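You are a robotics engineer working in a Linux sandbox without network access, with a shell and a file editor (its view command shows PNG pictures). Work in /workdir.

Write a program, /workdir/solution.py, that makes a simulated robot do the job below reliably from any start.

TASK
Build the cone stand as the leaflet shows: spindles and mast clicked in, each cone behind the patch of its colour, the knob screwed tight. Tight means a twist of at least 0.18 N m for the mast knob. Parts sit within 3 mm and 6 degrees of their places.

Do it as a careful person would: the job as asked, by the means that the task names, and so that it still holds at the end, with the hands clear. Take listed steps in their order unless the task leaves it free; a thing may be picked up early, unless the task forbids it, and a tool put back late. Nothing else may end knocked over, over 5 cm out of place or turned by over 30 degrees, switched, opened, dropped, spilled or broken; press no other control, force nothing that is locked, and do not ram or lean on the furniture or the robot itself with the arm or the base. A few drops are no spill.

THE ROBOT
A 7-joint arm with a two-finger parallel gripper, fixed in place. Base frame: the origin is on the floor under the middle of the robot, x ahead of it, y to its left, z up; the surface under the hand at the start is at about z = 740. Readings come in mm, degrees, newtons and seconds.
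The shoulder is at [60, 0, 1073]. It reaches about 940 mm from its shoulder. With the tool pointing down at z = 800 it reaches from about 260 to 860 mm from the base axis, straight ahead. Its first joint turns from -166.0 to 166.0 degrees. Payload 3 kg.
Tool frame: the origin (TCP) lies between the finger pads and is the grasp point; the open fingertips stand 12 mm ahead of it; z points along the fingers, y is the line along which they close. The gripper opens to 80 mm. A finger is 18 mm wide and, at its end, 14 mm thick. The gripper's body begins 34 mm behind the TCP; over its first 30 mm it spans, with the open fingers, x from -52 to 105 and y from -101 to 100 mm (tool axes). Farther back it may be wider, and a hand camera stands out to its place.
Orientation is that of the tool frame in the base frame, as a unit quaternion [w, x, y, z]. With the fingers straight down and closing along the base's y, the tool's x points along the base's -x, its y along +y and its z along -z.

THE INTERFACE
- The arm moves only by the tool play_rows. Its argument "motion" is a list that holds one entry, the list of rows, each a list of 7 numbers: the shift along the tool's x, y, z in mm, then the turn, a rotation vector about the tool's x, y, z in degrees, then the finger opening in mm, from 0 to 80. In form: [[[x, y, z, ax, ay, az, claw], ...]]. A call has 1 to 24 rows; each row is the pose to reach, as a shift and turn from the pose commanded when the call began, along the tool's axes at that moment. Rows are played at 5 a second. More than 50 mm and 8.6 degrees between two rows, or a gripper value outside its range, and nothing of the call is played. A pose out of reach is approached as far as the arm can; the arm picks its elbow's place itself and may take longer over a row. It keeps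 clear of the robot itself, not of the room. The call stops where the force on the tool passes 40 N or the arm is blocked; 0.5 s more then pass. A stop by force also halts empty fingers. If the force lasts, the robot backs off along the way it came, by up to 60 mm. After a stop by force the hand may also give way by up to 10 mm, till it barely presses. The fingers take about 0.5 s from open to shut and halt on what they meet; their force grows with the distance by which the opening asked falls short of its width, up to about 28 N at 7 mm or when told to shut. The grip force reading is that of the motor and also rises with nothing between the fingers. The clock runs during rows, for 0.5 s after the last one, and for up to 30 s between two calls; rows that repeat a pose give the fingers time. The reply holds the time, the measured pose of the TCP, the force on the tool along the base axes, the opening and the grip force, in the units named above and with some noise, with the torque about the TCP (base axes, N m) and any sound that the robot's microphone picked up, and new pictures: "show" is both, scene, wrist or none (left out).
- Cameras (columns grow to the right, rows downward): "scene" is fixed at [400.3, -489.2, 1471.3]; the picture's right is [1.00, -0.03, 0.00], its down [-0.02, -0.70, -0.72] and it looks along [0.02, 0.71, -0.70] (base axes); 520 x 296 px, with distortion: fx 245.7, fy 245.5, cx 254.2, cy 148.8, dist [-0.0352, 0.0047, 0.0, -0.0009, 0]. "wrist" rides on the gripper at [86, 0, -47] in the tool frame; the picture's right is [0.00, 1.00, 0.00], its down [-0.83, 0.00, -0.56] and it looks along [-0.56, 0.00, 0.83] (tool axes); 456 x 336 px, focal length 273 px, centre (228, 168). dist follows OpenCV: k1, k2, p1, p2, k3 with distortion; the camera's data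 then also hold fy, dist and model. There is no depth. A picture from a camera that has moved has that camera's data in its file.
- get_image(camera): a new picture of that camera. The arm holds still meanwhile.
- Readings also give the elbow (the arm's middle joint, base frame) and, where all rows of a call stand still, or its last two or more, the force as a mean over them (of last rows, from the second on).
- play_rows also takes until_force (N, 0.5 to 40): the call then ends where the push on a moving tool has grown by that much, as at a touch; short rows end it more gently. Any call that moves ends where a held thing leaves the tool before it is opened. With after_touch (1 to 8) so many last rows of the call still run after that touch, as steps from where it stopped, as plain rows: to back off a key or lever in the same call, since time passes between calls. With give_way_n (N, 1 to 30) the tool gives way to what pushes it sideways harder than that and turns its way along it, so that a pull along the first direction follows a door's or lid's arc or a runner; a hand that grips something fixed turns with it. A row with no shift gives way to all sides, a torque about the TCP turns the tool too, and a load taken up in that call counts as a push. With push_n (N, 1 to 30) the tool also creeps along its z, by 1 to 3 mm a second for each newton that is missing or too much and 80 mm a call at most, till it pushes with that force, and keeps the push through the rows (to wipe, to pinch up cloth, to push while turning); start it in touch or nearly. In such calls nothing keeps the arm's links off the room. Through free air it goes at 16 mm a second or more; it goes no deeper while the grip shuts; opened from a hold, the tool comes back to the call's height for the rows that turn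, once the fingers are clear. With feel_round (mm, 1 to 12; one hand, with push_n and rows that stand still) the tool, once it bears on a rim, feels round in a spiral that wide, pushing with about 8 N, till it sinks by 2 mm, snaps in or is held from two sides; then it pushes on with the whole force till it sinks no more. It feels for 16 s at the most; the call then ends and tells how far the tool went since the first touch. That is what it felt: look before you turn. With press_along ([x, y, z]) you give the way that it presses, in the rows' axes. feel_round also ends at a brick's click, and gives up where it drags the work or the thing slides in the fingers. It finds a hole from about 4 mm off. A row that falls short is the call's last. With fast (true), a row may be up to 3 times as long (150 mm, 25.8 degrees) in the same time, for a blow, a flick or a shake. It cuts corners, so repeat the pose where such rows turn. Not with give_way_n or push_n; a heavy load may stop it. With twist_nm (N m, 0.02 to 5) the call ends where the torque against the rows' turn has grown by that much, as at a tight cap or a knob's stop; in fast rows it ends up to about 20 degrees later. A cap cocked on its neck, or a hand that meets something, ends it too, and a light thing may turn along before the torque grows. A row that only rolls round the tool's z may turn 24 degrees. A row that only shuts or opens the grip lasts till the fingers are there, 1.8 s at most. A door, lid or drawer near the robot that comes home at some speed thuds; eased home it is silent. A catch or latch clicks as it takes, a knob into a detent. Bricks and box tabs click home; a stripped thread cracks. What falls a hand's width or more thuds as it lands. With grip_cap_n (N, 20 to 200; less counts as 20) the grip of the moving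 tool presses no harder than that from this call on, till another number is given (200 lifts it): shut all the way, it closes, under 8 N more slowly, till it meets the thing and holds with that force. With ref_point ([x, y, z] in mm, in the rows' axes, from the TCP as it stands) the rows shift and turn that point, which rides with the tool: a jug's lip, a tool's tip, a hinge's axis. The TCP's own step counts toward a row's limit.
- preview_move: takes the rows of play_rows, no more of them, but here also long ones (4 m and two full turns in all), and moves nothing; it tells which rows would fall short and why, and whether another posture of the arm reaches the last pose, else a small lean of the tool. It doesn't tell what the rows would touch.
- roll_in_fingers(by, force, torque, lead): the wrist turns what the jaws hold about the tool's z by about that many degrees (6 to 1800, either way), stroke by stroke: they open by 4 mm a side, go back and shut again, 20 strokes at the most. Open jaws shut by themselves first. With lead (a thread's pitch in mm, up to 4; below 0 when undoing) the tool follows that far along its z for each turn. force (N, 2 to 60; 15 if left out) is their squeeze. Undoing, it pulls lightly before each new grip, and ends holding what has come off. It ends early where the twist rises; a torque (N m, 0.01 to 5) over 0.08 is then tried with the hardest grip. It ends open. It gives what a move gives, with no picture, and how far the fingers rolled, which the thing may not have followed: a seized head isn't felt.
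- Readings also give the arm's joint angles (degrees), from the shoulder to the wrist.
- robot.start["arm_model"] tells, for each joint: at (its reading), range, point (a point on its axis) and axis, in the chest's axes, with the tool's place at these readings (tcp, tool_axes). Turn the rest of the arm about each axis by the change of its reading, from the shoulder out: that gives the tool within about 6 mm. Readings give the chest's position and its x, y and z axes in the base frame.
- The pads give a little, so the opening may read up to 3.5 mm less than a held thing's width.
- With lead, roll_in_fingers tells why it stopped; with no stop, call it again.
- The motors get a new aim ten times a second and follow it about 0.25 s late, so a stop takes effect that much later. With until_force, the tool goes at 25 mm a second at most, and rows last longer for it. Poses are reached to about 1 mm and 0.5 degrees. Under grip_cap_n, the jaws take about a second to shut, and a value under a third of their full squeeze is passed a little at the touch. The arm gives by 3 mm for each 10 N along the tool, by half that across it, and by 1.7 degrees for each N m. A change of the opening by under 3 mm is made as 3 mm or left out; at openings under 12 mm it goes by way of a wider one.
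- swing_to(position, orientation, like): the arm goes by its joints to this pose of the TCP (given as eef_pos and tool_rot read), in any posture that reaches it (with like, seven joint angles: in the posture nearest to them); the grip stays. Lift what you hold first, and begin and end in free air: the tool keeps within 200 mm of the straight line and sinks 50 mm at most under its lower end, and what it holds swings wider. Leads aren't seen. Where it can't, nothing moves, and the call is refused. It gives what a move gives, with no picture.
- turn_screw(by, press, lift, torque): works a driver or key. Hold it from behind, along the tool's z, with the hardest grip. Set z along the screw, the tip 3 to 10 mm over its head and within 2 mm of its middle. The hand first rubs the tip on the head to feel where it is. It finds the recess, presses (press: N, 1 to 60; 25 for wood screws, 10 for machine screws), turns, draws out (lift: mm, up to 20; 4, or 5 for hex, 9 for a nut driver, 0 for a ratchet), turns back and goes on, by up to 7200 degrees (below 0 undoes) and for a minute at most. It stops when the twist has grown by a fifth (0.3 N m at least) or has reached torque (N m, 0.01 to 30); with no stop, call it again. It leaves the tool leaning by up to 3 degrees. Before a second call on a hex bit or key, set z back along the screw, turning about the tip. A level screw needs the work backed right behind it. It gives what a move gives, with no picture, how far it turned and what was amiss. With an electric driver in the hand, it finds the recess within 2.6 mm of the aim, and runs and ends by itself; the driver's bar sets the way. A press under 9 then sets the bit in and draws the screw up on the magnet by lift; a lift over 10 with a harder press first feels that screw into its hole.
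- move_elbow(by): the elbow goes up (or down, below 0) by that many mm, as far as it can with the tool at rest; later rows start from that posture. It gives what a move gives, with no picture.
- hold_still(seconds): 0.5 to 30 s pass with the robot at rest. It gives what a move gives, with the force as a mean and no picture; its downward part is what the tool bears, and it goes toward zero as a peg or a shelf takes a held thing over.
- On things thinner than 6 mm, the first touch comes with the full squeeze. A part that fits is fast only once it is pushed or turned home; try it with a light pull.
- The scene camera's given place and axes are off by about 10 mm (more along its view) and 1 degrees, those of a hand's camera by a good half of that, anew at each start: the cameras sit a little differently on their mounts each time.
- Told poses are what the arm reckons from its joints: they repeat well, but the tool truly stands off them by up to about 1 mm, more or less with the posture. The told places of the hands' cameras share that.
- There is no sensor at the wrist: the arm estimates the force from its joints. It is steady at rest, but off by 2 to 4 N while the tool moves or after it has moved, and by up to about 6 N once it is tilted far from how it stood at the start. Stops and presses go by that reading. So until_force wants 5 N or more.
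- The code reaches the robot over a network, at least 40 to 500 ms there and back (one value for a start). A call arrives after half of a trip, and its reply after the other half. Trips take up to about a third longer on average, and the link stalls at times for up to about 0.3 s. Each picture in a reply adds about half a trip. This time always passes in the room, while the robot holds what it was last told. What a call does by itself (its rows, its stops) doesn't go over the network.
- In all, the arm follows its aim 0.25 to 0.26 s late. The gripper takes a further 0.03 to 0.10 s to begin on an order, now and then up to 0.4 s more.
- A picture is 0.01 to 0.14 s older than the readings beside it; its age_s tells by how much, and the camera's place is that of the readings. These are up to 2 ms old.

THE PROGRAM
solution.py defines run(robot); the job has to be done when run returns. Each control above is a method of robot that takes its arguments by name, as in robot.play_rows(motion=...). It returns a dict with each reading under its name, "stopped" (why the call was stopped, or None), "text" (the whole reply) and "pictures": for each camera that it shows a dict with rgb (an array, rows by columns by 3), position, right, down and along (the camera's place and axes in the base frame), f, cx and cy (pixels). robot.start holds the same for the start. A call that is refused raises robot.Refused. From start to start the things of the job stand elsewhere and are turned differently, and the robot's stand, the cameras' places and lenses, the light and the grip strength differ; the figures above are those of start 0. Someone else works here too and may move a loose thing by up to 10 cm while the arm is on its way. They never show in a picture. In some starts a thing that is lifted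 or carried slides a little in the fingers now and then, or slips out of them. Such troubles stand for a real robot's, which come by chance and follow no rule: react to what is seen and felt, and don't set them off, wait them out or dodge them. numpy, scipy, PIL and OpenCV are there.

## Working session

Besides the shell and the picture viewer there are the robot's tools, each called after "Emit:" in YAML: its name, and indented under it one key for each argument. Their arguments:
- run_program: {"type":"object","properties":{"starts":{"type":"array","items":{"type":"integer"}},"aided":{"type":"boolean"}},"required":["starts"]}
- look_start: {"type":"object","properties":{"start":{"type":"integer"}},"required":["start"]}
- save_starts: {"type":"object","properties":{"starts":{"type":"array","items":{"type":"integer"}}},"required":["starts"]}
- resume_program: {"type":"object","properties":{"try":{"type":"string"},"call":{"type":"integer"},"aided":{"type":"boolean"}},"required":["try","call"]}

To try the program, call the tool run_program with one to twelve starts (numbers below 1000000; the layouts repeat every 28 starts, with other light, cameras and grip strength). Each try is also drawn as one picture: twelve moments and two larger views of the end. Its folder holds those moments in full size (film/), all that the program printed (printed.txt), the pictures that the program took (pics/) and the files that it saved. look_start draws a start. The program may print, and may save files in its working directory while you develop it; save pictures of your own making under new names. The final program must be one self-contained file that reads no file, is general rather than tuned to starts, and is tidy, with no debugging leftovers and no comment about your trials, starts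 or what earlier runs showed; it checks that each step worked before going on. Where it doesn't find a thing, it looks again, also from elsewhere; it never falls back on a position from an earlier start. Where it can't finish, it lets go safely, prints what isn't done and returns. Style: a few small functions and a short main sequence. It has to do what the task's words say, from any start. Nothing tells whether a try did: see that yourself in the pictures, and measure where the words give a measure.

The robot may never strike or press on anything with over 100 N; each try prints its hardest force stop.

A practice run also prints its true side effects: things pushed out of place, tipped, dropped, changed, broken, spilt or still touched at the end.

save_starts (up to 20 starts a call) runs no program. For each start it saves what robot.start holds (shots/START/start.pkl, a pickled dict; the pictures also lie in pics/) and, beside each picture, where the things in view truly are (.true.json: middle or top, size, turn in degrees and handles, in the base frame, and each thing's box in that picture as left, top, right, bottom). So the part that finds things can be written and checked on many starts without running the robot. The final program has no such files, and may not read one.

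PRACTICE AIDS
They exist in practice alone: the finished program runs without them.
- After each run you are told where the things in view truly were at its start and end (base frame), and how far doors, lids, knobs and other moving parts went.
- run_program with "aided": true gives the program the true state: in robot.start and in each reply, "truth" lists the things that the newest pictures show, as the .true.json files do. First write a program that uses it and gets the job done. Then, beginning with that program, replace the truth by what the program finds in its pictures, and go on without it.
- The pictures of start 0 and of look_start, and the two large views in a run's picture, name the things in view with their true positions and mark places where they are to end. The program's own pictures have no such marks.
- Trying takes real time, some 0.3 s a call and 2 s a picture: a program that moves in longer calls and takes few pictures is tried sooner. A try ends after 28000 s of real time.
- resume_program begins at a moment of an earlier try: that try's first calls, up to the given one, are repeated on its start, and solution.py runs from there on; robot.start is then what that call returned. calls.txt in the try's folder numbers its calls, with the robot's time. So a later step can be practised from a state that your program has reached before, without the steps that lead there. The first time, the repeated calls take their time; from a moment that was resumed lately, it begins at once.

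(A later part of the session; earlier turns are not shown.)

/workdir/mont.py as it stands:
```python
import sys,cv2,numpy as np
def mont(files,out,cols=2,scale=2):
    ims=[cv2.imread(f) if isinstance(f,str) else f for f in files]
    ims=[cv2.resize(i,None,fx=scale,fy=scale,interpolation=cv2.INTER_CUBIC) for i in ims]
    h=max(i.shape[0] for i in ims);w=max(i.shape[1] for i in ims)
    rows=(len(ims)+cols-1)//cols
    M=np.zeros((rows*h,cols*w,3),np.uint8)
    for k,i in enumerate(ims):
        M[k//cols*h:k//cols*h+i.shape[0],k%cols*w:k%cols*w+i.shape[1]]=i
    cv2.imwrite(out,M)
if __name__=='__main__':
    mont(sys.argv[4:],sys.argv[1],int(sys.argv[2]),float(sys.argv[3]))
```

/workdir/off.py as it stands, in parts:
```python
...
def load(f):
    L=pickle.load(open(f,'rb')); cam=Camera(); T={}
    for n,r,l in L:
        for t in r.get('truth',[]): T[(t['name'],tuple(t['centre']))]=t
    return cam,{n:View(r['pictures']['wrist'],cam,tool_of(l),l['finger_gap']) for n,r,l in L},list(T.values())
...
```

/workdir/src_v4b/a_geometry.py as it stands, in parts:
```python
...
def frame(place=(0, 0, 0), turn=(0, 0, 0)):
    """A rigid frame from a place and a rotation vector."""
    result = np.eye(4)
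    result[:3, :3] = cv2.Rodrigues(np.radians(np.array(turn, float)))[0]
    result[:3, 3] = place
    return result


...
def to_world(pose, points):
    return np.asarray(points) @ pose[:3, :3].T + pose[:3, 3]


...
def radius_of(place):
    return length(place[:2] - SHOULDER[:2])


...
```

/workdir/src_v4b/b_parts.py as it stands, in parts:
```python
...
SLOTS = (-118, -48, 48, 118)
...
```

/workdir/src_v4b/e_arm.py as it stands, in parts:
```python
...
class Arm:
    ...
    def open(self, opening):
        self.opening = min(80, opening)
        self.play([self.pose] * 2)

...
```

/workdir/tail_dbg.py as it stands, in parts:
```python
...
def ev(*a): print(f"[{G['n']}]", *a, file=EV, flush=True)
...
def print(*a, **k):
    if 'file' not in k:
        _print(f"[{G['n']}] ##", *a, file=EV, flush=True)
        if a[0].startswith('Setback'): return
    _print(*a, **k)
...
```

```bash
cd /workdir; cat tail_dbg.py; ls runs | tail -30; cat runs/032_start162/printed.txt | head -30
```

```text
# ================= development logging =================
import pickle, time, sys, traceback, random
np.set_printoptions(precision=1, suppress=True, linewidth=200)
LOG, EV, G = [], open('ev.txt', 'w'), {'n': 0, 'truth': [], 'tag': 'survey', 'drops': {}}
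NM = {'base': 'cone stand base', 'dish': 'cone dish', 'holder': 'cone holder', 'cone': 'overlock cone', 'spindle': 'spindle', 'mast': 'square mast', 'guide bar': 'thread guide bar', 'knob': 'mast knob'}
def ev(*a): print(f"[{G['n']}]", *a, file=EV, flush=True)
def vs(t):
    T = [x for x in G['truth'] if x['name'] == NM.get(t.kind.name)]
    if not T: return ''
    x = min(T, key=lambda x: length(x['centre'] - t.middle))
    return f"true{x['centre'] - t.middle} T{x['tilt']}" if length(x['centre'] - t.middle) < 120 else ''
def pk(t): return (t.kind.name, t.kind.colour, [tuple(s) for s in t.kind.solids], t.pose, t.in_stand)
_take = Arm.take
def take(self, r):
    G['n'] += 1; G['arm'] = self
    if 'truth' in r and r.get('pictures'): G['truth'] = r['truth']
    if r.get('stopped') or r.get('heard'): ev('   ', str(r.get('stopped')).replace('the force on the tool changed by as much as was asked', 'touch')[:60], r.get('heard') or '', r['eef_pos'], 'F', r['wrist_force'], 'gap', r['finger_gap'])
    _take(self, r)
Arm.take = take
_look = Arm.look
def look(self):
    before = self.in_hand; held0 = pk(self.held) if self.held else None; G['q'] = []
    v = _look(self); r = self.reply; sc = G.get('scene')
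    LOG.append(dict(n=G['n'], tag=G['tag'], pic=r['pictures']['wrist'], truth=r.get('truth'), tool=self.pose, gap=self.gap, error=self.camera.error, white=self.camera.white, joints=r['joint angles'], in_hand0=before,
                    things=[pk(t) for t in sc.things()] if sc else [], held=pk(self.held) if self.held else None, boards=[pk(t) for t in sc.boards] if sc else []))
    if self.held:
        d = self.in_hand @ np.linalg.inv(before)
        ev('  hand', f"#{len(LOG)-1} q{G['q'][0]:.2f}/{max(G['q']):.2f} n{len(G['q'])}", row(frame(), d), 'gap', self.gap, vs(self.held))
    return v
Arm.look = look
_fit = fit
def fit(thing, views, *a, **k):
    m, R = thing.middle, thing.pose; q = _fit(thing, views, *a, **k); who = sys._getframe(1).f_code.co_name
    if who == 'adjust': who = sys._getframe(2).f_code.co_name
    if who == 'measure_held': G['q'].append(q)
    if who in ('shows_seated', 'survey', 'find_base') or who == 'confirm' and (len(views) == 1 or q < .6 or thing.kind is BASE):
        ev(' ', who, thing.kind.name, f'#{len(LOG)-1} q{q:.2f}', thing.middle - m, Rotation.from_matrix(thing.pose[:3, :3] @ R[:3, :3].T).as_rotvec(degrees=True), vs(thing))
    return q
_trace = trace
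def trace(rod, views, *a):
    m = rod.middle; q = _trace(rod, views, *a)
    if sys._getframe(2).f_code.co_name == 'confirm': ev('  confirm', rod.kind.name, f'#{len(LOG)-1} q{q:.2f}', rod.middle - m, vs(rod))
    return q
_find = Scene.find
def find(self, kind, views, *a):
    n = len(self.loose); _find(self, kind, views, *a)
    if G['tag'] != 'survey' or kind in self.missing:
        ev('  find', kind.name, f'#{len(LOG)-1}', [f'{t.middle} T{tilt_of(t.pose):.0f} {vs(t)}' for t in self.loose[n:]], 'MISSING' * (kind in self.missing),
           [(x['centre'], x['tilt']) for x in G['truth'] if x['name'] == NM[kind.name]] if kind in self.missing else '')
Scene.find = find
_examine = Scene.examine
def examine(self, thing, views):
    q = _examine(self, thing, views)
    if sys._getframe(1).f_code.co_name == 'search': ev('  close', thing.kind.name, f'#{len(LOG)-1} q{q:.2f}', thing.middle, f'T{tilt_of(thing.pose):.0f}')
    return q
Scene.examine = examine
_lower = lower
def lower(arm, seat, drop):
    _lower(arm, seat, drop)
    if sys._getframe(1).f_locals.get('step'): ev('  peck', sys._getframe(1).f_locals['step'], (arm.held.pose - seat)[2, 3].round(1))
_pick = pick
def pick(arm, scene, g):
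    s, p = squared(g.start, g.hold, g.twist) @ g.hold, raised(g.end @ g.hold, g.drop); a, b = polar(s), polar(p); G['tag'] = g.part.kind.name
    ev(f"{g.part.kind.name.upper()} t={arm.reply['t']} at{g.part.middle} T{tilt_of(g.start):.0f}>{tilt_of(g.end):.0f} c{g.cost:.1f} lean{180-tilt_of(s):.0f}/{180-tilt_of(p):.0f} r{a[0]:.0f}/{a[3]:.0f}>{b[0]:.0f}/{b[3]:.0f} s{stretch(s):.0f}/{stretch(p):.0f} d{g.drop:.0f} tw{g.twist} q3={arm.reply['joint angles'][2]}")
    _pick(arm, scene, g); ev('  gap', arm.gap)
_push = Arm.push
def push(self, force, **k):
    z = self.pose[:3, 3].copy(); _push(self, force, **k); ev('  push', force, k, self.pose[:3, 3] - z, 'F after', self.reply['wrist_force'], 'clicked', self.clicked)
Arm.push = push
_insert = insert
def insert(arm, scene, seat, drop):
    ok = _insert(arm, scene, seat, drop); ev('  in', ok, (arm.held.pose - seat)[:3, 3], arm.reply['wrist_force']); return ok
_push_aside = push_aside
def push_aside(arm, scene, a, b):
    ev('PUSH ASIDE ##', a[:3, 3], b[:3, 3], polar(a)); _push_aside(arm, scene, a, b)
_elbow = Arm.tend_posture
def tend_posture(self):
    q = self.reply['joint angles']; _elbow(self)
    if q != self.reply['joint angles']: ev('  elbow', q, self.reply['joint angles'])
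Arm.tend_posture = tend_posture
_init = Scene.__init__
def init(self): _init(self); G['scene'] = self
Scene.__init__ = init
_print = print
def print(*a, **k):
    if 'file' not in k:
        _print(f"[{G['n']}] ##", *a, file=EV, flush=True)
        if a[0].startswith('Setback'): return
    _print(*a, **k)
_run = run
def run(robot):
    G['rng'] = random.Random(str(robot.start['pictures']['wrist']['rgb'].sum()))
    try: _run(robot)
    finally: pickle.dump(LOG, open('log.pkl', 'wb')); ev('end', G['arm'].reply['t'], round(time.process_time()))
028_start95
028_start96
028_start97
028_start99
029_start116
029_start119
029_start122
029_start126
029_start128
029_start129
029_start130
029_start131
029_start132
029_start134
029_start137
029_start139
030_start96
031_start96
032_start140
032_start141
032_start143
032_start147
032_start148
032_start150
032_start152
032_start155
032_start156
032_start159
032_start162
032_start166
GAVE UP [('spindle', 118)]
The cone stand is built.
```

```bash
cd /workdir; ./evq.sh 032_start143 | head -80; echo; ./evq.sh 032_start147 | head -60; cat evq.sh
```

```text
[70] FORCED DROP [711.2 458.1 863.4]
[71] ## the spindle is not where it was.
[85] find spindle #26 ['[655.5 515.9 745.3] T90 true[-1.5 -1.9 -1.3] T90']
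[95] close spindle #30 q0.95 [655.6 514.6 746.2] T90
[95] SPINDLE at[655.6 514.6 746.2] T90>0 c13.1 lean0/90 r760/15>613/120 d0 tw0
[106] FORCED DROP [646.7 434.9 800.8]
[107] ## the spindle is not where it was.
[120] find spindle #36 ['[660.2 465.9 745.8] T90 ']
[130] close spindle #40 q0.94 [660. 466.2 746.4] T90
[130] SPINDLE at[660. 466.2 746.4] T90>90 c29.2 lean0/0 r774/86>609/9 d0 tw55
[142] row 9: the held thing left the tool; the commande [633.8, 402.7, 800.2] F [-0.2, 1.5, -1.7] gap 0.0
[142] ## the spindle is not where it was.
[169] find spindle #50 ['[642.5 404.2 744.5] T90 true[-0.5 -0.2 -0.5] T90']
[180] close spindle #54 q0.95 [642. 404.3 745.8] T90
[180] SPINDLE at[642. 404.3 745.8] T90>90 c13.1 lean5/5 r702/61>580/4 d0 tw0
[208] SPINDLE at[570.3 301.2 745.5] T90>0 c12.2 lean20/70 r565/4>812/118 d0 tw0
[212] ## the spindle is not where it was.
[223] find spindle #66 [] MISSING
[260] find spindle #78 [] MISSING
[308] row 10: the held thing left the tool; the command [735.0, 451.9, 861.7] F [-1.7, 1.5, -0.8] gap 0.0
[308] ## the spindle is not where it was.
[320] find spindle #95 ['[746.4 452.4 759.6] T90 true[-0.4 -0.4 -1.6] T90', '[506.3 393.7 745.9] T90 true[-21.3 -25.7 -1.9] T90']
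[330] close spindle #99 q0.78 [746.7 452.3 760. ] T90
[343] close spindle #103 q0.57 [502.5 388.9 749.1] T62
[343] find spindle #103 ['[485.5 369. 746.1] T90 true[-0.5 -1. -2.1] T90']
[353] close spindle #107 q0.97 [485. 368.3 746. ] T90
[353] SPINDLE at[746.7 452.3 760. ] T90>0 c19.0 lean25/65 r813/-72>810/133 d0 tw0
[385] peck (0, 0) -0.3
[438] ## the next part is not to be had.
[523] ## the next part is not to be had.
[616] ## the next part is not to be had.
[707] ## the next part is not to be had.
[707] ## GAVE UP [('spindle', -118)]

[91] FORCED DROP [824.4 416.9 860.2]
[92] ## the spindle is not where it was.
[104] find spindle #30 ['[867.1 480.7 744.5] T90 ']
[115] close spindle #34 q0.80 [866.9 479.7 744.7] T90
[124] FORCED DROP [647. 551.7 861.3]
[125] ## the spindle is not where it was.
[137] find spindle #39 ['[522.9 621.7 792.7] T2 true[-1.9 9.3 -4.7] T0']
[147] close spindle #43 q0.70 [521. 630.8 783.6] T0
[195] ## the spindle is not where it was.
[206] find spindle #54 ['[658.4 572.2 744.4] T90 ']
[218] close spindle #58 q0.84 [657.4 572.7 744.7] T90
[218] ## the next part is not to be had.
[233] find spindle #62 ['[657.2 572.8 745.5] T83 '] MISSING
[245] close spindle #66 q0.84 [657.4 572.8 744.4] T90
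[284] find spindle #78 ['[866.6 479.7 745.2] T90 ']
[293] close spindle #82 q0.79 [867.4 479.9 744.1] T90
[293] ## the next part is not to be had.
[310] find spindle #86 ['[867.7 480.2 744.1] T90 ', '[655.8 574.6 744.6] T90 true[ 1.2 -2.6 -0.6] T90']
[320] close spindle #90 q0.78 [868.8 480.4 744.4] T90
[330] close spindle #94 q0.82 [657.6 572.3 744.9] T90
[330] ## the next part is not to be had.
[344] find spindle #98 ['[658.2 572.3 745. ] T84 ', '[862.1 482.7 744.9] T90 ']
[354] close spindle #102 q0.84 [657. 572.8 744.7] T90
[366] close spindle #106 q0.79 [868.6 480.7 744.4] T90
[366] ## the next part is not to be had.
[381] find spindle #110 [] MISSING
[418] find spindle #122 ['[866.7 480. 745.2] T90 '] MISSING
[427] close spindle #126 q0.79 [868.6 480.6 744.3] T90
[463] find spindle #138 [] MISSING
[463] ## the next part is not to be had.
[547] ## the next part is not to be had.
[632] ## the next part is not to be had.
[685] find spindle #210 ['[1020.9 157. 786. ] T0 '] MISSING
[722] ## the next part is not to be had.
[722] ## GAVE UP [('spindle', -48), ('spindle', -118)]
#!/bin/bash
# evq.sh run_start [width]: compact story of the drops
python3 - "$@" <<'P'
import sys,re
w=int(sys.argv[2]) if len(sys.argv)>2 else 130; last=None; seen={}; out=[]; on=False
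for l in open(f'runs/{sys.argv[1]}/ev.txt'):
    l=re.sub(r' +',' ',l.strip()); l=re.sub(r'MISSING.*','MISSING',l); l=l.replace('Setback: ','').replace('stopped in row','row')
    l=re.sub(r' s\d+/\d+| q3=\S+| t=\S+','',l)
    if re.search(r'##|left the|FORCED|find |close |T[0-9]{2,}>|>[0-9]{2,} c|in False|peck|feel_round|push (20|30)|passed its|blocked',l) and not re.search(r'DISH.* T1?[0-9]>0|is built',l):
        key=re.sub(r'[-\d.#]+','',l)
        if 'MISSING' in l or 'can be brought' in l or 'does not get' in l:
            seen[key]=seen.get(key,0)+1
            if seen[key]>2: continue
        print(l[:w])
P
```

```bash
cd /workdir; awk -F'[][]' '$2>=205 && $2<=530' runs/032_start143/ev.txt | cut -c1-170 | grep -v "  hand\|confirm base" | head -70; echo; grep -n "base" runs/032_start162/ev.txt | cut -c1-150 | head -40
```

```text
[208]   confirm spindle #61 q0.86 [-0.5  0.7  0.2] true[-1.3 -0.2 -1.5] T90
[208] SPINDLE t=451.1 at[570.3 301.2 745.5] T90>0 c12.2 lean20/70 r565/4>812/118 s438/680 d0 tw0 q3=7.0
[212]   confirm spindle #62 q0.00 [-0.9  1.6  0.3] true[-84.4  65.2  -1.8] T90
[212] ## Setback: the spindle is not where it was.
[223]   find spindle #66 [] MISSING [([485.0, 368.0, 744.0], 90)]
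[242]   elbow [59.5, 27.4, 31.0, 97.4, -22.9, 32.9, -166.0] [69.4, 25.2, 19.5, 97.9, -13.6, 31.5, -171.5]
[260]   find spindle #78 [] MISSING []
[261]   elbow [18.6, -5.7, -30.9, 123.1, -2.8, 73.8, 2.2] [18.6, -5.7, -30.9, 123.1, -2.7, 73.8, 2.2]
[295]   find spindle #90 [] MISSING []
[295] SPINDLE t=633.5 at[559.9 599.1 789.5] T0>0 c2.4 lean15/15 r780/1>818/-2 s647/683 d0 tw0 q3=-36.6
[296]   elbow [9.5, -6.1, -36.6, 123.1, -3.4, 73.7, 2.7] [9.5, -6.1, -36.6, 123.1, -3.5, 73.7, 2.7]
[300]   confirm spindle #91 q0.83 [-0.1  0.9  0. ] [0. 0. 0.] true[-43.8  34.9  -1.5] T0
[307]   gap 8.0
[308]     stopped in row 10: the held thing left the tool; the command  [735.0, 451.9, 861.7] F [-1.7, 1.5, -0.8] gap 0.0
[308] ## Setback: the spindle is not where it was.
[320]   find spindle #95 ['[746.4 452.4 759.6] T90 true[-0.4 -0.4 -1.6] T90', '[506.3 393.7 745.9] T90 true[-21.3 -25.7  -1.9] T90']  
[330]   close spindle #99 q0.78 [746.7 452.3 760. ] T90
[343]   close spindle #103 q0.57 [502.5 388.9 749.1] T62
[343]   find spindle #103 ['[485.5 369.  746.1] T90 true[-0.5 -1.  -2.1] T90']  
[353]   close spindle #107 q0.97 [485.  368.3 746. ] T90
[353] SPINDLE t=839.6 at[746.7 452.3 760. ] T90>0 c19.0 lean25/65 r813/-72>810/133 s714/644 d0 tw0 q3=25.2
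[357]   confirm spindle #108 q0.89 [ 1.8 -1.9  0.7] true[-2.5  1.7 -2.7] T90
[362]   gap 6.5
[377]     stopped in row 8: touch; the commanded pose now lies on the   [747.9, 428.5, 838.2] F [-0.9, 2.2, 0.4] gap 6.5
[379]   push 12 {} [ 0.5 -0.2 -0.2] F after [-2.2, 1.5, 7.6] clicked False
[385]   peck (0, 0) -0.3
[385]   in True [ 0.2  0.4 -0.3] [-0.2, 1.5, 3.1]
[386]     None snap [746.8, 428.5, 822.1] F [-5.6, 0.5, 14.8] gap 6.5
[387]   push 16 {} [-0.6  0.2 -1.1] F after [-2.9, 1.2, 9.4] clicked True
[390]   shows_seated spindle #111 q0.85 [-0.2  0.1 -0.3] [-0.2 -0.6 -0. ] true[ 0.2  0.1 -1.2] T180
[390] SPINDLE t=911.5 at[517.  635.4 789.4] T0>0 c0.8 lean5/5 r783/16>756/16 s680/653 d0 tw0 q3=-34.6
[391]   elbow [61.3, 60.7, -34.6, 77.8, -65.5, 30.6, -58.8] [49.1, 56.0, -15.8, 76.8, -82.1, 40.0, -55.6]
[395]   confirm spindle #112 q0.80 [-0.1  0.6  0. ] [0. 0. 0.] true[-0.8 -1.  -1.4] T0
[399]   gap 7.8
[407]   in True [ 0.1 -0.4  1.2] [-0.4, 0.5, 1.5]
[408]     None snap [722.8, 365.0, 823.5] F [-4.8, -1.2, 15.0] gap 7.8
[409]   push 16 {} [ 0.   0.5 -1.3] F after [-3.2, 0.1, 8.5] clicked True
[412]   shows_seated spindle #114 q0.80 [-0. -0. -1.] [-0.1  0.   0. ] 
[412] SPINDLE t=955.1 at[473.8 671.1 789.3] T0>0 c1.3 lean5/5 r788/4>676/20 s685/574 d0 tw0 q3=10.8
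[415]   confirm spindle #115 q0.79 [0.2 0.7 0.1] [ 0.  0. -0.] true[-1.  -0.8 -1.4] T0
[422]   gap 7.8
[433]   in True [-0.2  0.6  0.6] [-0.8, 0.6, 4.1]
[434]     None snap [675.0, 282.6, 823.1] F [-7.6, -2.4, 16.0] gap 7.7
[435]   push 16 {} [ 0.1  0.1 -1.1] F after [-5.1, -1.3, 9.0] clicked True
[438]   shows_seated spindle #117 q0.76 [-0.3  0.3 -0.6] [-0.1  0.   0. ] true[-0.3 -0.1 -0.9] T0
[438] ## Setback: the next part is not to be had.
[449]   find spindle #121 [] MISSING [([674.0, 282.0, 794.0], 0), ([722.0, 364.0, 794.0], 0)]
[450]   elbow [-5.7, 30.4, 37.1, 91.8, -19.6, 64.4, -168.7] [2.1, 27.9, 27.2, 92.1, -13.7, 63.3, -172.1]
[463]   elbow [18.3, 27.6, 32.4, 97.6, -24.2, 33.0, -165.5] [30.2, 24.9, 18.5, 98.3, -13.0, 31.2, -172.2]
[470]   elbow [57.4, 28.0, 33.5, 97.2, -24.6, 33.8, -165.5] [69.0, 25.3, 20.0, 97.8, -13.7, 32.0, -172.0]
[487]   find spindle #133 [] MISSING []
[523]   find spindle #145 [] MISSING []
[523] ## Setback: the next part is not to be had.
[526]   elbow [14.1, -8.9, -40.0, 118.3, -5.4, 80.6, 4.7] [14.1, -8.8, -40.0, 118.3, -5.3, 80.6, 4.6]

1:[8]   find_base base #1 q0.53 [ 6.2 -8.  -5.5] [ 0.   0.  -2.5] true[ 2.   5.  18.5] T0
2:[8]   find_base base #1 q0.81 [ 0.8  0.4 -0.8] [ 0.   0.  -0.1] true[1.2 4.6 6.5] T0
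4:[49]   find_base base #17 q0.66 [ 0.5 -0.6 -0.5] [0.  0.  1.3] true[ 0.7 -0.8 13.5] T0
5:[49]   find_base base #17 q0.86 [ 0.1 -0.1  0.3] [ 0.  0. -0.] true[ 0.6 -0.7  0.3] T0
6:[59]   survey base #21 q0.87 [ 0.2 -0.1 -0.4] [ 0.  0. -0.] true[ 0.4 -0.7  0.7] T0
7:[62]   confirm base #22 q0.10 [-1.   0.2  0. ] [ 0.   0.  -0.2] true[27.4 68.2  0.7] T0
8:[75]   confirm base #26 q0.08 [ 0.1  0.4 -0. ] [ 0.   0.  -0.6] true[26.3 67.9  0.7] T0
9:[75]   find_base base #26 q0.70 [-0.2 -1.5 -0.9] [0.  0.  0.8] true[ 0.6 -0.1 14.4] T0
10:[75]   find_base base #26 q0.88 [ 0.2 -0.1  0.9] [ 0.  0. -0.] true[ 0.4 -0.   0.7] T0
15:[88]   confirm base #28 q0.88 [0.5 0.2 0.1] [ 0.  0. -0.] true[-0.1 -0.3  0.6] T0
26:[126]   confirm base #34 q0.77 [-0.8 -0.3 -0. ] [0.  0.  0.2] true[0.7 0.  0.6] T0
33:[150]   confirm base #40 q0.89 [ 0.2 -0.3 -0. ] [ 0.   0.  -0.1] true[0.5 0.3 0.6] T0
42:[173]   confirm base #43 q0.82 [ 0.3  0.2 -0. ] [ 0.  0. -0.] true[1.3 0.1 0.7] T0
53:[211]   confirm base #50 q0.84 [-0.4  0.  -0.1] [ 0.   0.  -0.1] true[0.7 0.1 0.7] T0
62:[240]   confirm base #57 q0.82 [-0.1 -0.  -0. ] [0. 0. 0.] true[0.8 0.1 0.7] T0
69:[267]   confirm base #64 q0.82 [ 0.2  0.  -0.1] [0. 0. 0.] true[0.6 0.1 0.8] T0
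77:[293]   confirm base #71 q0.84 [ 0.   0.1 -0.1] [ 0.   0.  -0.1] true[ 0.6 -0.1  0.9] T0
85:[319]   confirm base #78 q0.84 [-0.1 -0.1  0.1] [0. 0. 0.] true[0.7 0.1 0.8] T0
93:[346]   confirm base #85 q0.84 [ 0.1  0.1 -0.1] [0. 0. 0.] true[ 0.6 -0.   0.9] T0
101:[374]   confirm base #92 q0.83 [0.  0.2 0. ] [ 0.  0. -0.] true[ 0.6 -0.2  0.9] T0
109:[401]   confirm base #99 q0.84 [ 0.1 -0.2  0.1] [ 0.  0. -0.] true[ 0.4 -0.1  0.9] T0
116:[428]   confirm base #106 q0.83 [-0.4  0.   0.1] [0. 0. 0.] true[ 0.8 -0.1  0.8] T0
```

```bash
cd /workdir; python3 - <<'P'
import glob,re,numpy as np
for f in sorted(glob.glob('runs/*/ev.txt')):
    seen=set()
    for l in open(f):
        m=re.match(r'\[(\d+)\]\s+confirm (\w+( bar)?) #\d+ q([\d.]+).*true\[([^\]]*)\]',l)
        if m and float(m.group(4))<.45:
            d=np.array(m.group(5).split(),float)
            if np.hypot(*d[:2])>20 and m.group(2) not in seen:
                seen.add(m.group(2))
                if m.group(2)=='base' or int(f[5:8]) in (17,19,28,29): print(f[5:-7],m.group(1),m.group(2),d)
P
```

```text
015_start9 152 base [ -5.9 -23.   -0.5]
017_start7 190 spindle [ 77.4 -13.4  41.5]
019_start18 173 dish [43.9 82.  -0.3]
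019_start24 253 holder [-22.6 -61.8  -0.8]
019_start26 511 guide bar [22.9 -5.  58.4]
028_start84 146 dish [11.9 30.2 -1.6]
028_start95 204 dish [ 19.1 -73.5  -7.4]
029_start116 317 holder [-54.9 -46.5  -1.8]
032_start162 62 base [27.4 68.2  0.7]
```

```bash
cd /workdir; cat shw.py; python3 shw.py 2 1.3 032_start143:63 032_start143:65 032_start143:104 032_start143:106; cat t26.py | head -40
```

```text
from off import *
# shw.py cols scale run:idx ...
ims=[];C={}
for a in sys.argv[3:]:
    r,k=a.split(':'); r=r if '_' in r else '018_start'+r
    if r not in C: C={r:raw(r)}
    im=C[r][int(k)]['pic']['rgb'][:,:,::-1].copy(); cv2.putText(im,a[-7:],(4,16),0,.6,(0,0,255),2); ims.append(im)
mont(ims,'v/a.png',int(sys.argv[1]),float(sys.argv[2]))
from t25 import *
ims=[]
for n in sys.argv[1:] or CASES:
    sc,p,seat=get(n); o=[]
    im=np.full((300,300,3),255,np.uint8); c=p.middle.copy()
    def pts(P,col):
        for q in P: cv2.circle(im,(int(150-(q[1]-c[1])*.6),int(150-(q[0]-c[0])*.6)),0,col,-1)
    for t in sc.things(p)+sc.boards: P=t.points(); pts(P[P[:,2]<770],(200,200,200)); pts(P[P[:,2]>=770],(90,90,90))
    for it in range(3):
        t0=time.time(); pts(p.points(),[(0,0,255),(0,160,0),(255,0,0)][it])
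        g=plan(sc,p,seat)
        if g.cost==np.inf: g=plan_detour(sc,p,seat)
        if g.cost<np.inf:
            P=squared(g.start,g.hold,g.twist)@g.hold; pts(to_world(P,skin(fingers(opening_for(p,P))+PALM[:1])[::3]),(255,160,0)); o.append(f'plan {g.cost:.0f} z{g.hold[2,3]:.0f} tw{g.twist} lean{180-tilt_of(P):.0f} op{opening_for(p,P):.0f} T{tilt_of(g.end):.0f} ({time.time()-t0:.0f}s)'); break
        t0=time.time(); e=plan_push(sc,p)
        if not e: o.append('NO PUSH'); break
        d=(e[1]-e[0])[:3,3]; o.append(f'push {d[:2].round()} lean{180-tilt_of(e[0]):.0f} roll{polar(e[0])[3]:.0f} ({time.time()-t0:.0f}s)'); pts(to_world(e[0],skin(fingers(0)[::2])),(255,0,255))
        p.pose=frame(d*(1-4/length(d)))@p.pose; P=p.points(); p.pose=raised(p.pose,-(P[:,2]-sc.ground(P)).min())
    print(n,o,flush=True); cv2.putText(im,n,(4,16),0,.6,(0,0,0),2); ims.append(im)
mont(ims,'v/a.png',4,1)
```

View /workdir/v/a.png

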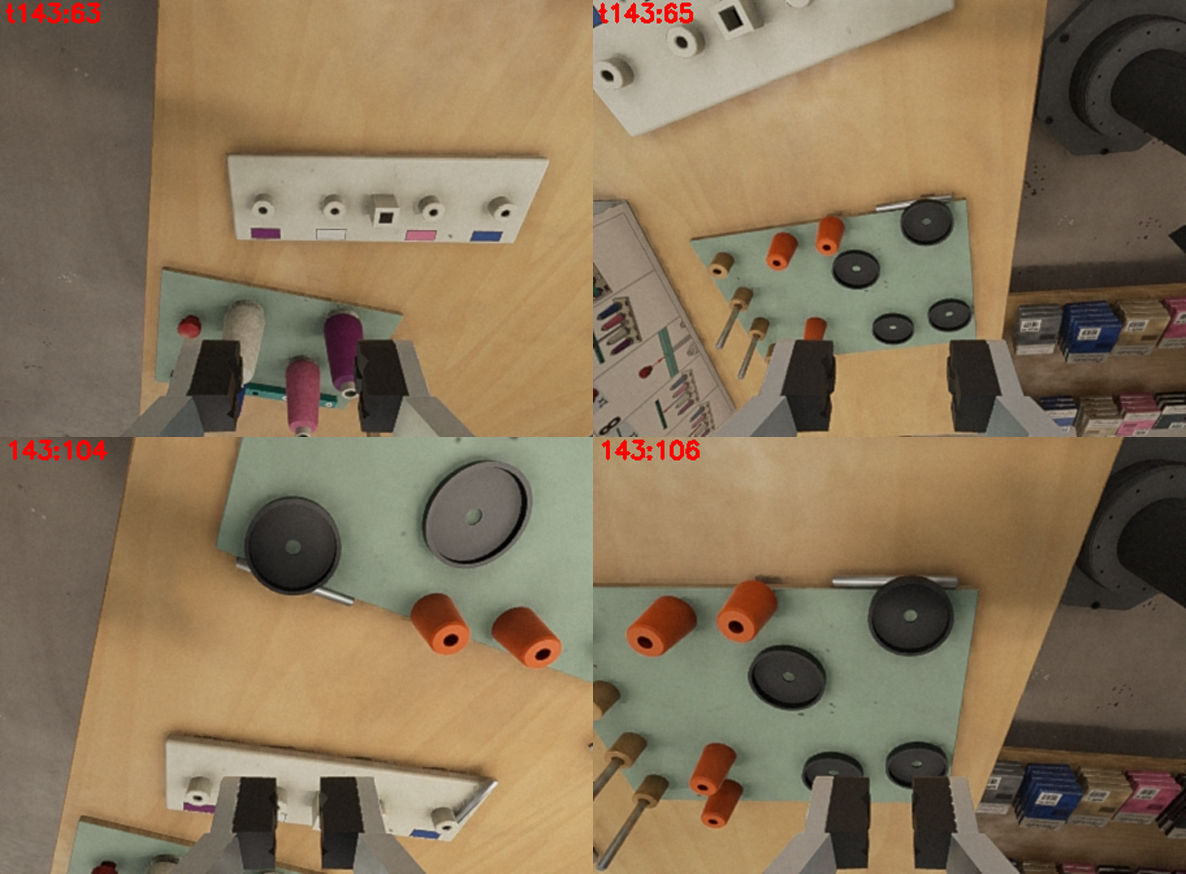

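```bash
cd /workdir; cat t25.py off.py
```

```text
from off import *
import pickle,os
if not os.path.exists('cases.pkl'):
    D={}
    for n,c in CASES.items():
        sc,p=case(*c[:4]); pk=lambda t:(t.kind.name,t.kind.colour,[tuple(s) for s in t.kind.solids],t.pose,t.in_stand)
        D[n]=dict(base=sc.base.pose,boards=[pk(t) for t in sc.boards],fixed=[pk(t) for t in sc.fixed],part=pk(p),x=c[4])
    pickle.dump(D,open('cases.pkl','wb'))
def get(n):
    d=pickle.load(open('cases.pkl','rb'))[n]; sc=Scene(); sc.base=Thing(BASE,d['base']); sc.table=d['base'][2,3]; sc.boards=[thing_of(t) for t in d['boards']]
    sc.fixed=[proper(thing_of(t)) for t in d['fixed']]; p=proper(thing_of(d['part'])); sc.loose=[p]; return sc,p,sc.base.pose@frame((d['x'],0,p.kind.seat))
if __name__=='__main__':
  for n in sys.argv[1:] or CASES:
    sc,p,seat=get(n); kind=p.kind; room=Room(sc,p); print('==',n,p.middle,f'T{tilt_of(p.pose):.0f} r{radius_of(p.middle):.0f}',sorted([(round(float(t.distance(p.points()).min())),t.kind.name) for t in sc.things(p)+sc.boards])[:4])
    best=[]
    for z in np.linspace(8,kind.grip,5):
      for st in variants(kind,p.pose):
        for tilt in range(-180,180,5):
            hold=hand_pose((0,0,z),0,tilt); pose=st@hold
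            if 180-tilt_of(pose)>65: continue
            pose,strip=bite(room,kind,st,hold); g=kind.width+PLAY
            c=[room.clearance(pose,PALM)-2,room.clearance(frame(wrist_of(pose)),WRIST)-2,room.beside(pose,fingers(g)),strip-2,(REACH-stretch(raised(pose,RISE)))/3]
            best.append((min(c),z,180-tilt_of(pose),np.round(c,1),picking(room,p,st,hold),polar(pose)[3]))
    for b in sorted(best,key=lambda b:-b[0])[:2]: print(f'   z{b[1]:.0f} lean{b[2]:.0f} palm/wrist/fing/strip/reach',b[3],f'cost {b[4]:.1f} roll {b[5]:.0f}')
import pickle,glob,sys,time
exec(''.join(open(f).read() for f in sorted(glob.glob(__import__('os').environ.get('SRC','src')+'/[a-z]_*.py'))))
from mont import mont
np.set_printoptions(precision=2,suppress=True,linewidth=200)
def tool_of(l):
    T=frame(l['eef_pos']); T[:3,:3]=Rotation.from_quat(np.roll(l['tool_rot'],-1)).as_matrix(); return T
def load(f):
    L=pickle.load(open(f,'rb')); cam=Camera(); T={}
    for n,r,l in L:
        for t in r.get('truth',[]): T[(t['name'],tuple(t['centre']))]=t
    return cam,{n:View(r['pictures']['wrist'],cam,tool_of(l),l['finger_gap']) for n,r,l in L},list(T.values())
def draw(v,things,others=(),sc=2):
    im=cv2.resize(v.rgb[:,:,::-1],None,fx=sc,fy=sc,interpolation=cv2.INTER_CUBIC)
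    for c in cv2.findContours(v.free(),cv2.RETR_LIST,cv2.CHAIN_APPROX_SIMPLE)[0]: cv2.polylines(im,[(c*sc).astype(np.int32)],True,(255,255,0))
    for t in things:
        P=outline(t,v,[o for o in others if o is not t])[0]
        for u in v.project(to_world(t.pose,P)): cv2.circle(im,tuple(int(round(a)) for a in (u+.5)*sc-.5),1,(0,255,0),-1)
    return im
def crop(v,t,others=(),size=400,both=True):
    u=v.project(t.points()); c=(u.min(0)+u.max(0))/2; h=max((u.max(0)-u.min(0)).max()/2*1.25,12); sc=size/2/h
    M=np.array([[sc,0,size/2-c[0]*sc],[0,sc,size/2-c[1]*sc]]); im=cv2.warpAffine(v.rgb[:,:,::-1],M,(size,size),flags=cv2.INTER_CUBIC)
    P,Tn=outline(t,v,[o for o in others if o is not t])
    if len(P):
        P=to_world(t.pose,P); e,n,ok=nearest_edges(v,P,Tn@t.pose[:3,:3].T,2)
        for u,k,o in zip(v.project(P),e,ok): cv2.circle(im,tuple(int(round(a)) for a in M@[*u,1]),1,(0,255,0) if o and length(u-k)<1 else (0,0,255),-1)
    return im
NM={'dish':'cone dish','holder':'cone holder','cone':'overlock cone','spindle':'spindle','mast':'square mast','guide bar':'thread guide bar','knob':'mast knob'}
KINDS={k.name:k for k in (SPINDLE,DISH,HOLDER,CONE,MAST,BAR,KNOB)}
def scene_of(s,cam=None):
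    d=pickle.load(open(f'scenes/{s}.pkl','rb')); sc=Scene()
    if cam: sc.camera=cam
    sc.camera.error,sc.camera.white=d['error'],d['white']; sc.base=Thing(BASE,d['base']); sc.table=d['base'][2,3]
    sc.boards=[Thing(Kind('board','board',(Solid(*a),)),p) for a,p in d['boards']]; sc.fixed=[Thing(LEAFLET,p) for p in d['fixed']]
    sc.cones={x:replace(CONE,colour=c) for x,c in d['cones'].items()}
    sc.loose=[Thing(KINDS[n] if n!='cone' else [k for k in sc.cones.values() if k.colour==c][0],p,i) for n,c,p,i in d['loose']]
    return sc
def thing_of(d):
    n,c,sol,p,i=d; c='steel' if c=='thin' else c; k=KINDS.get(n) or {'base':BASE,'leaflet':LEAFLET}.get(n) or Kind(n,c,())
    return Thing(replace(k,colour=c,solids=tuple(Solid(*s) for s in sol)),p,i)
def frames(run):
    out=[]
    for d in pickle.load(open(f'runs/{run}/log.pkl','rb')):
        cam=Camera(); cam.error,cam.white=d['error'],d['white']; v=View(d['pic'],cam,d['tool'],d['gap'])
        v.things=[thing_of(t) for t in d['things']]; v.held=thing_of(d['held']) if d['held'] else None; v.truth=d['truth']; v.boards=[thing_of(t) for t in d['boards']]; v.n=d['n']; out.append(v)
    return out
def truth_near(v,t,r=60):
    T=[x for x in v.truth or [] if x['name']==dict(NM,base='cone stand base').get(t.kind.name)]
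    x=min(T,key=lambda x:length(x['centre']-t.middle),default=None)
    return x if x and length(x['centre']-t.middle)<r else None
def raw(run): return pickle.load(open(f'runs/{run}/log.pkl','rb'))
def scene_at(v):
    sc=Scene(); sc.camera=v.camera; sc.base=v.things[0]; sc.table=sc.base.pose[2,3]; sc.boards=v.boards; sc.fixed=v.things[1:]; return sc
def same_cam(V):
    for v in V: v.camera=V[-1].camera
    return V
def triang(V,U):
    A=np.zeros((3,3));b=np.zeros(3)
    for v,u in zip(V,U):
        d=v.pose[:3,:3]@np.r_[(np.array(u)-v.centre)/v.f,1]; d/=length(d); M=np.eye(3)-np.outer(d,d); A+=M; b+=M@v.pose[:3,3]
    return np.linalg.solve(A,b)
def scene_at(v):
    sc=Scene(); sc.camera=v.camera; sc.base=Thing(BASE,v.things[0].pose); sc.table=sc.base.pose[2,3]; sc.boards=v.boards; sc.fixed=v.things[1:]; return sc
def proper(t):
    k=KINDS.get(t.kind.name)
    if k is CONE: t.kind=replace(CONE,colour=t.kind.colour)
    elif k and len(t.kind.solids)==len(k.solids) and abs(t.kind.solids[0].high-k.solids[0].high)<1: t.kind=k
    elif k: t.kind=replace(k,solids=k.stand)
    if t.kind.name=='leaflet': t.kind=LEAFLET
    return t
def case(run,k,name,near):
    v=frames(run if '_' in run else '018_start'+run)[k]; sc=scene_at(v); T=[proper(t) for t in v.things[1:]]
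    part=min((t for t in T if t.kind.name==name),key=lambda t:length(t.middle[:2]-near)); sc.fixed=[t for t in T if t is not part]; sc.loose=[part]
    return sc,part
CASES={'h6':('6',90,'holder',(536,523),-118),'h13':('13',82,'holder',(629,415),-118),'s10':('10',48,'spindle',(612,437),-118),'s15':('15',70,'spindle',(667,111),118),
 'm13':('13',128,'mast',(833,190),0),'k6':('6',160,'knob',(782,212),0),'s4':('4',48,'spindle',(746,632),-118)}

CASES.update({'m6':('020_start6',116,'mast',(780,382),0),'c9':('020_start9',227,'cone',(730,185),-48),'c15':('020_start15',208,'cone',(693,56),-48),'c12':('020_start12',261,'cone',(718,23),-48)})
CASES['m6']=('020_start6',115,'mast',(780,382),0)
CASES.update({'m31':('022_start31',134,'mast',(909,299),0),'m52':('022_start52',243,'mast',(869,328),0),'m39':('022_start39',197,'mast',(751,315),0),'s38':('022_start38',107,'spindle',(492,547),-118),'c51':('022_start51',199,'cone',(856,143),48)})
CASES.update({'s68':('025_start68',33,'spindle',(531,344),-118),'s68b':('025_start68',46,'spindle',(510,333),-118),'s68c':('025_start68',102,'spindle',(555,316),-118),'s62':('025_start62',50,'spindle',(697,346),-118)})
CASES.update({'k61':('025_start61',205,'knob',(686,437),0),'k71':('025_start71',319,'knob',(747,-17),0),'m62':('025_start62',190,'mast',(743,387),0)})
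```

```bash
cd /workdir; cat ed.py; cat mock2.py; python3 - <<'P'
from off import *
import json,glob
out=[]
for s in range(28):
    T=[]
    for f in glob.glob(f'shots/{s}/pics/*.true.json'):
        d=json.load(open(f)); T+= d if isinstance(d,list) else d.get('things',[])
    b=[t for t in T if t['name']=='cone stand base']
    if not b: continue
    b=b[0]; c=np.array(b.get('centre') or b.get('middle')); yaw=b.get('turn',b.get('yaw'))
    P=frame(c,(0,0,yaw)); out.append((round(max(radius_of(to_world(P,(x,0,0))) for x in SLOTS)),s))
print(sorted(out))
P
```

```text
def sub(f,a,b,n=1):
    s=open('src/'+f).read(); assert s.count(a)>=1,(f,a); open('src/'+f,'w').write(s.replace(a,b) if n==0 else s.replace(a,b,n))
def block(f,start,end,new):
    s=open('src/'+f).read(); i=s.index(start); j=s.index(end,i+len(start)) if end else len(s); open('src/'+f,'w').write(s[:i]+new+s[j:])
import sys
a=sys.argv[1:]; sys.argv=sys.argv[:1]
exec(open('mock.py').read())
_c=off.choose
def choose(scene,planner,step,parts):
    t=time.time(); e,g=_c(scene,planner,step,parts)
    if parts: print('  ',planner.__name__,step[0][0].name,len(parts),e and e[1],g and round(g.cost,1),g and round(tilt_of(g.start)),round(time.time()-t),'s',flush=True)
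    return e,g
off.choose=choose
for n in a:
    sc=scene_of(n); off.fit=lambda *a,**k:.9; off.take_stock=lambda *a:0; off.Scene=lambda:sc
    off.survey=lambda arm,scene:sc.cones; r=R(sc); t0=time.time(); run(r); print(n,r.n,'calls',round(r.t),'s sim',round(time.time()-t0),'s cpu')
[(574, 12), (630, 27), (631, 16), (643, 19), (702, 15), (703, 1), (713, 20), (719, 13), (723, 6), (751, 10), (766, 8), (769, 9), (775, 26), (787, 4), (790, 21), (794, 5), (798, 0), (799, 3), (802, 18), (817, 23), (820, 2), (820, 11), (825, 24), (831, 17), (846, 14), (848, 25), (871, 22), (901, 7)]
```

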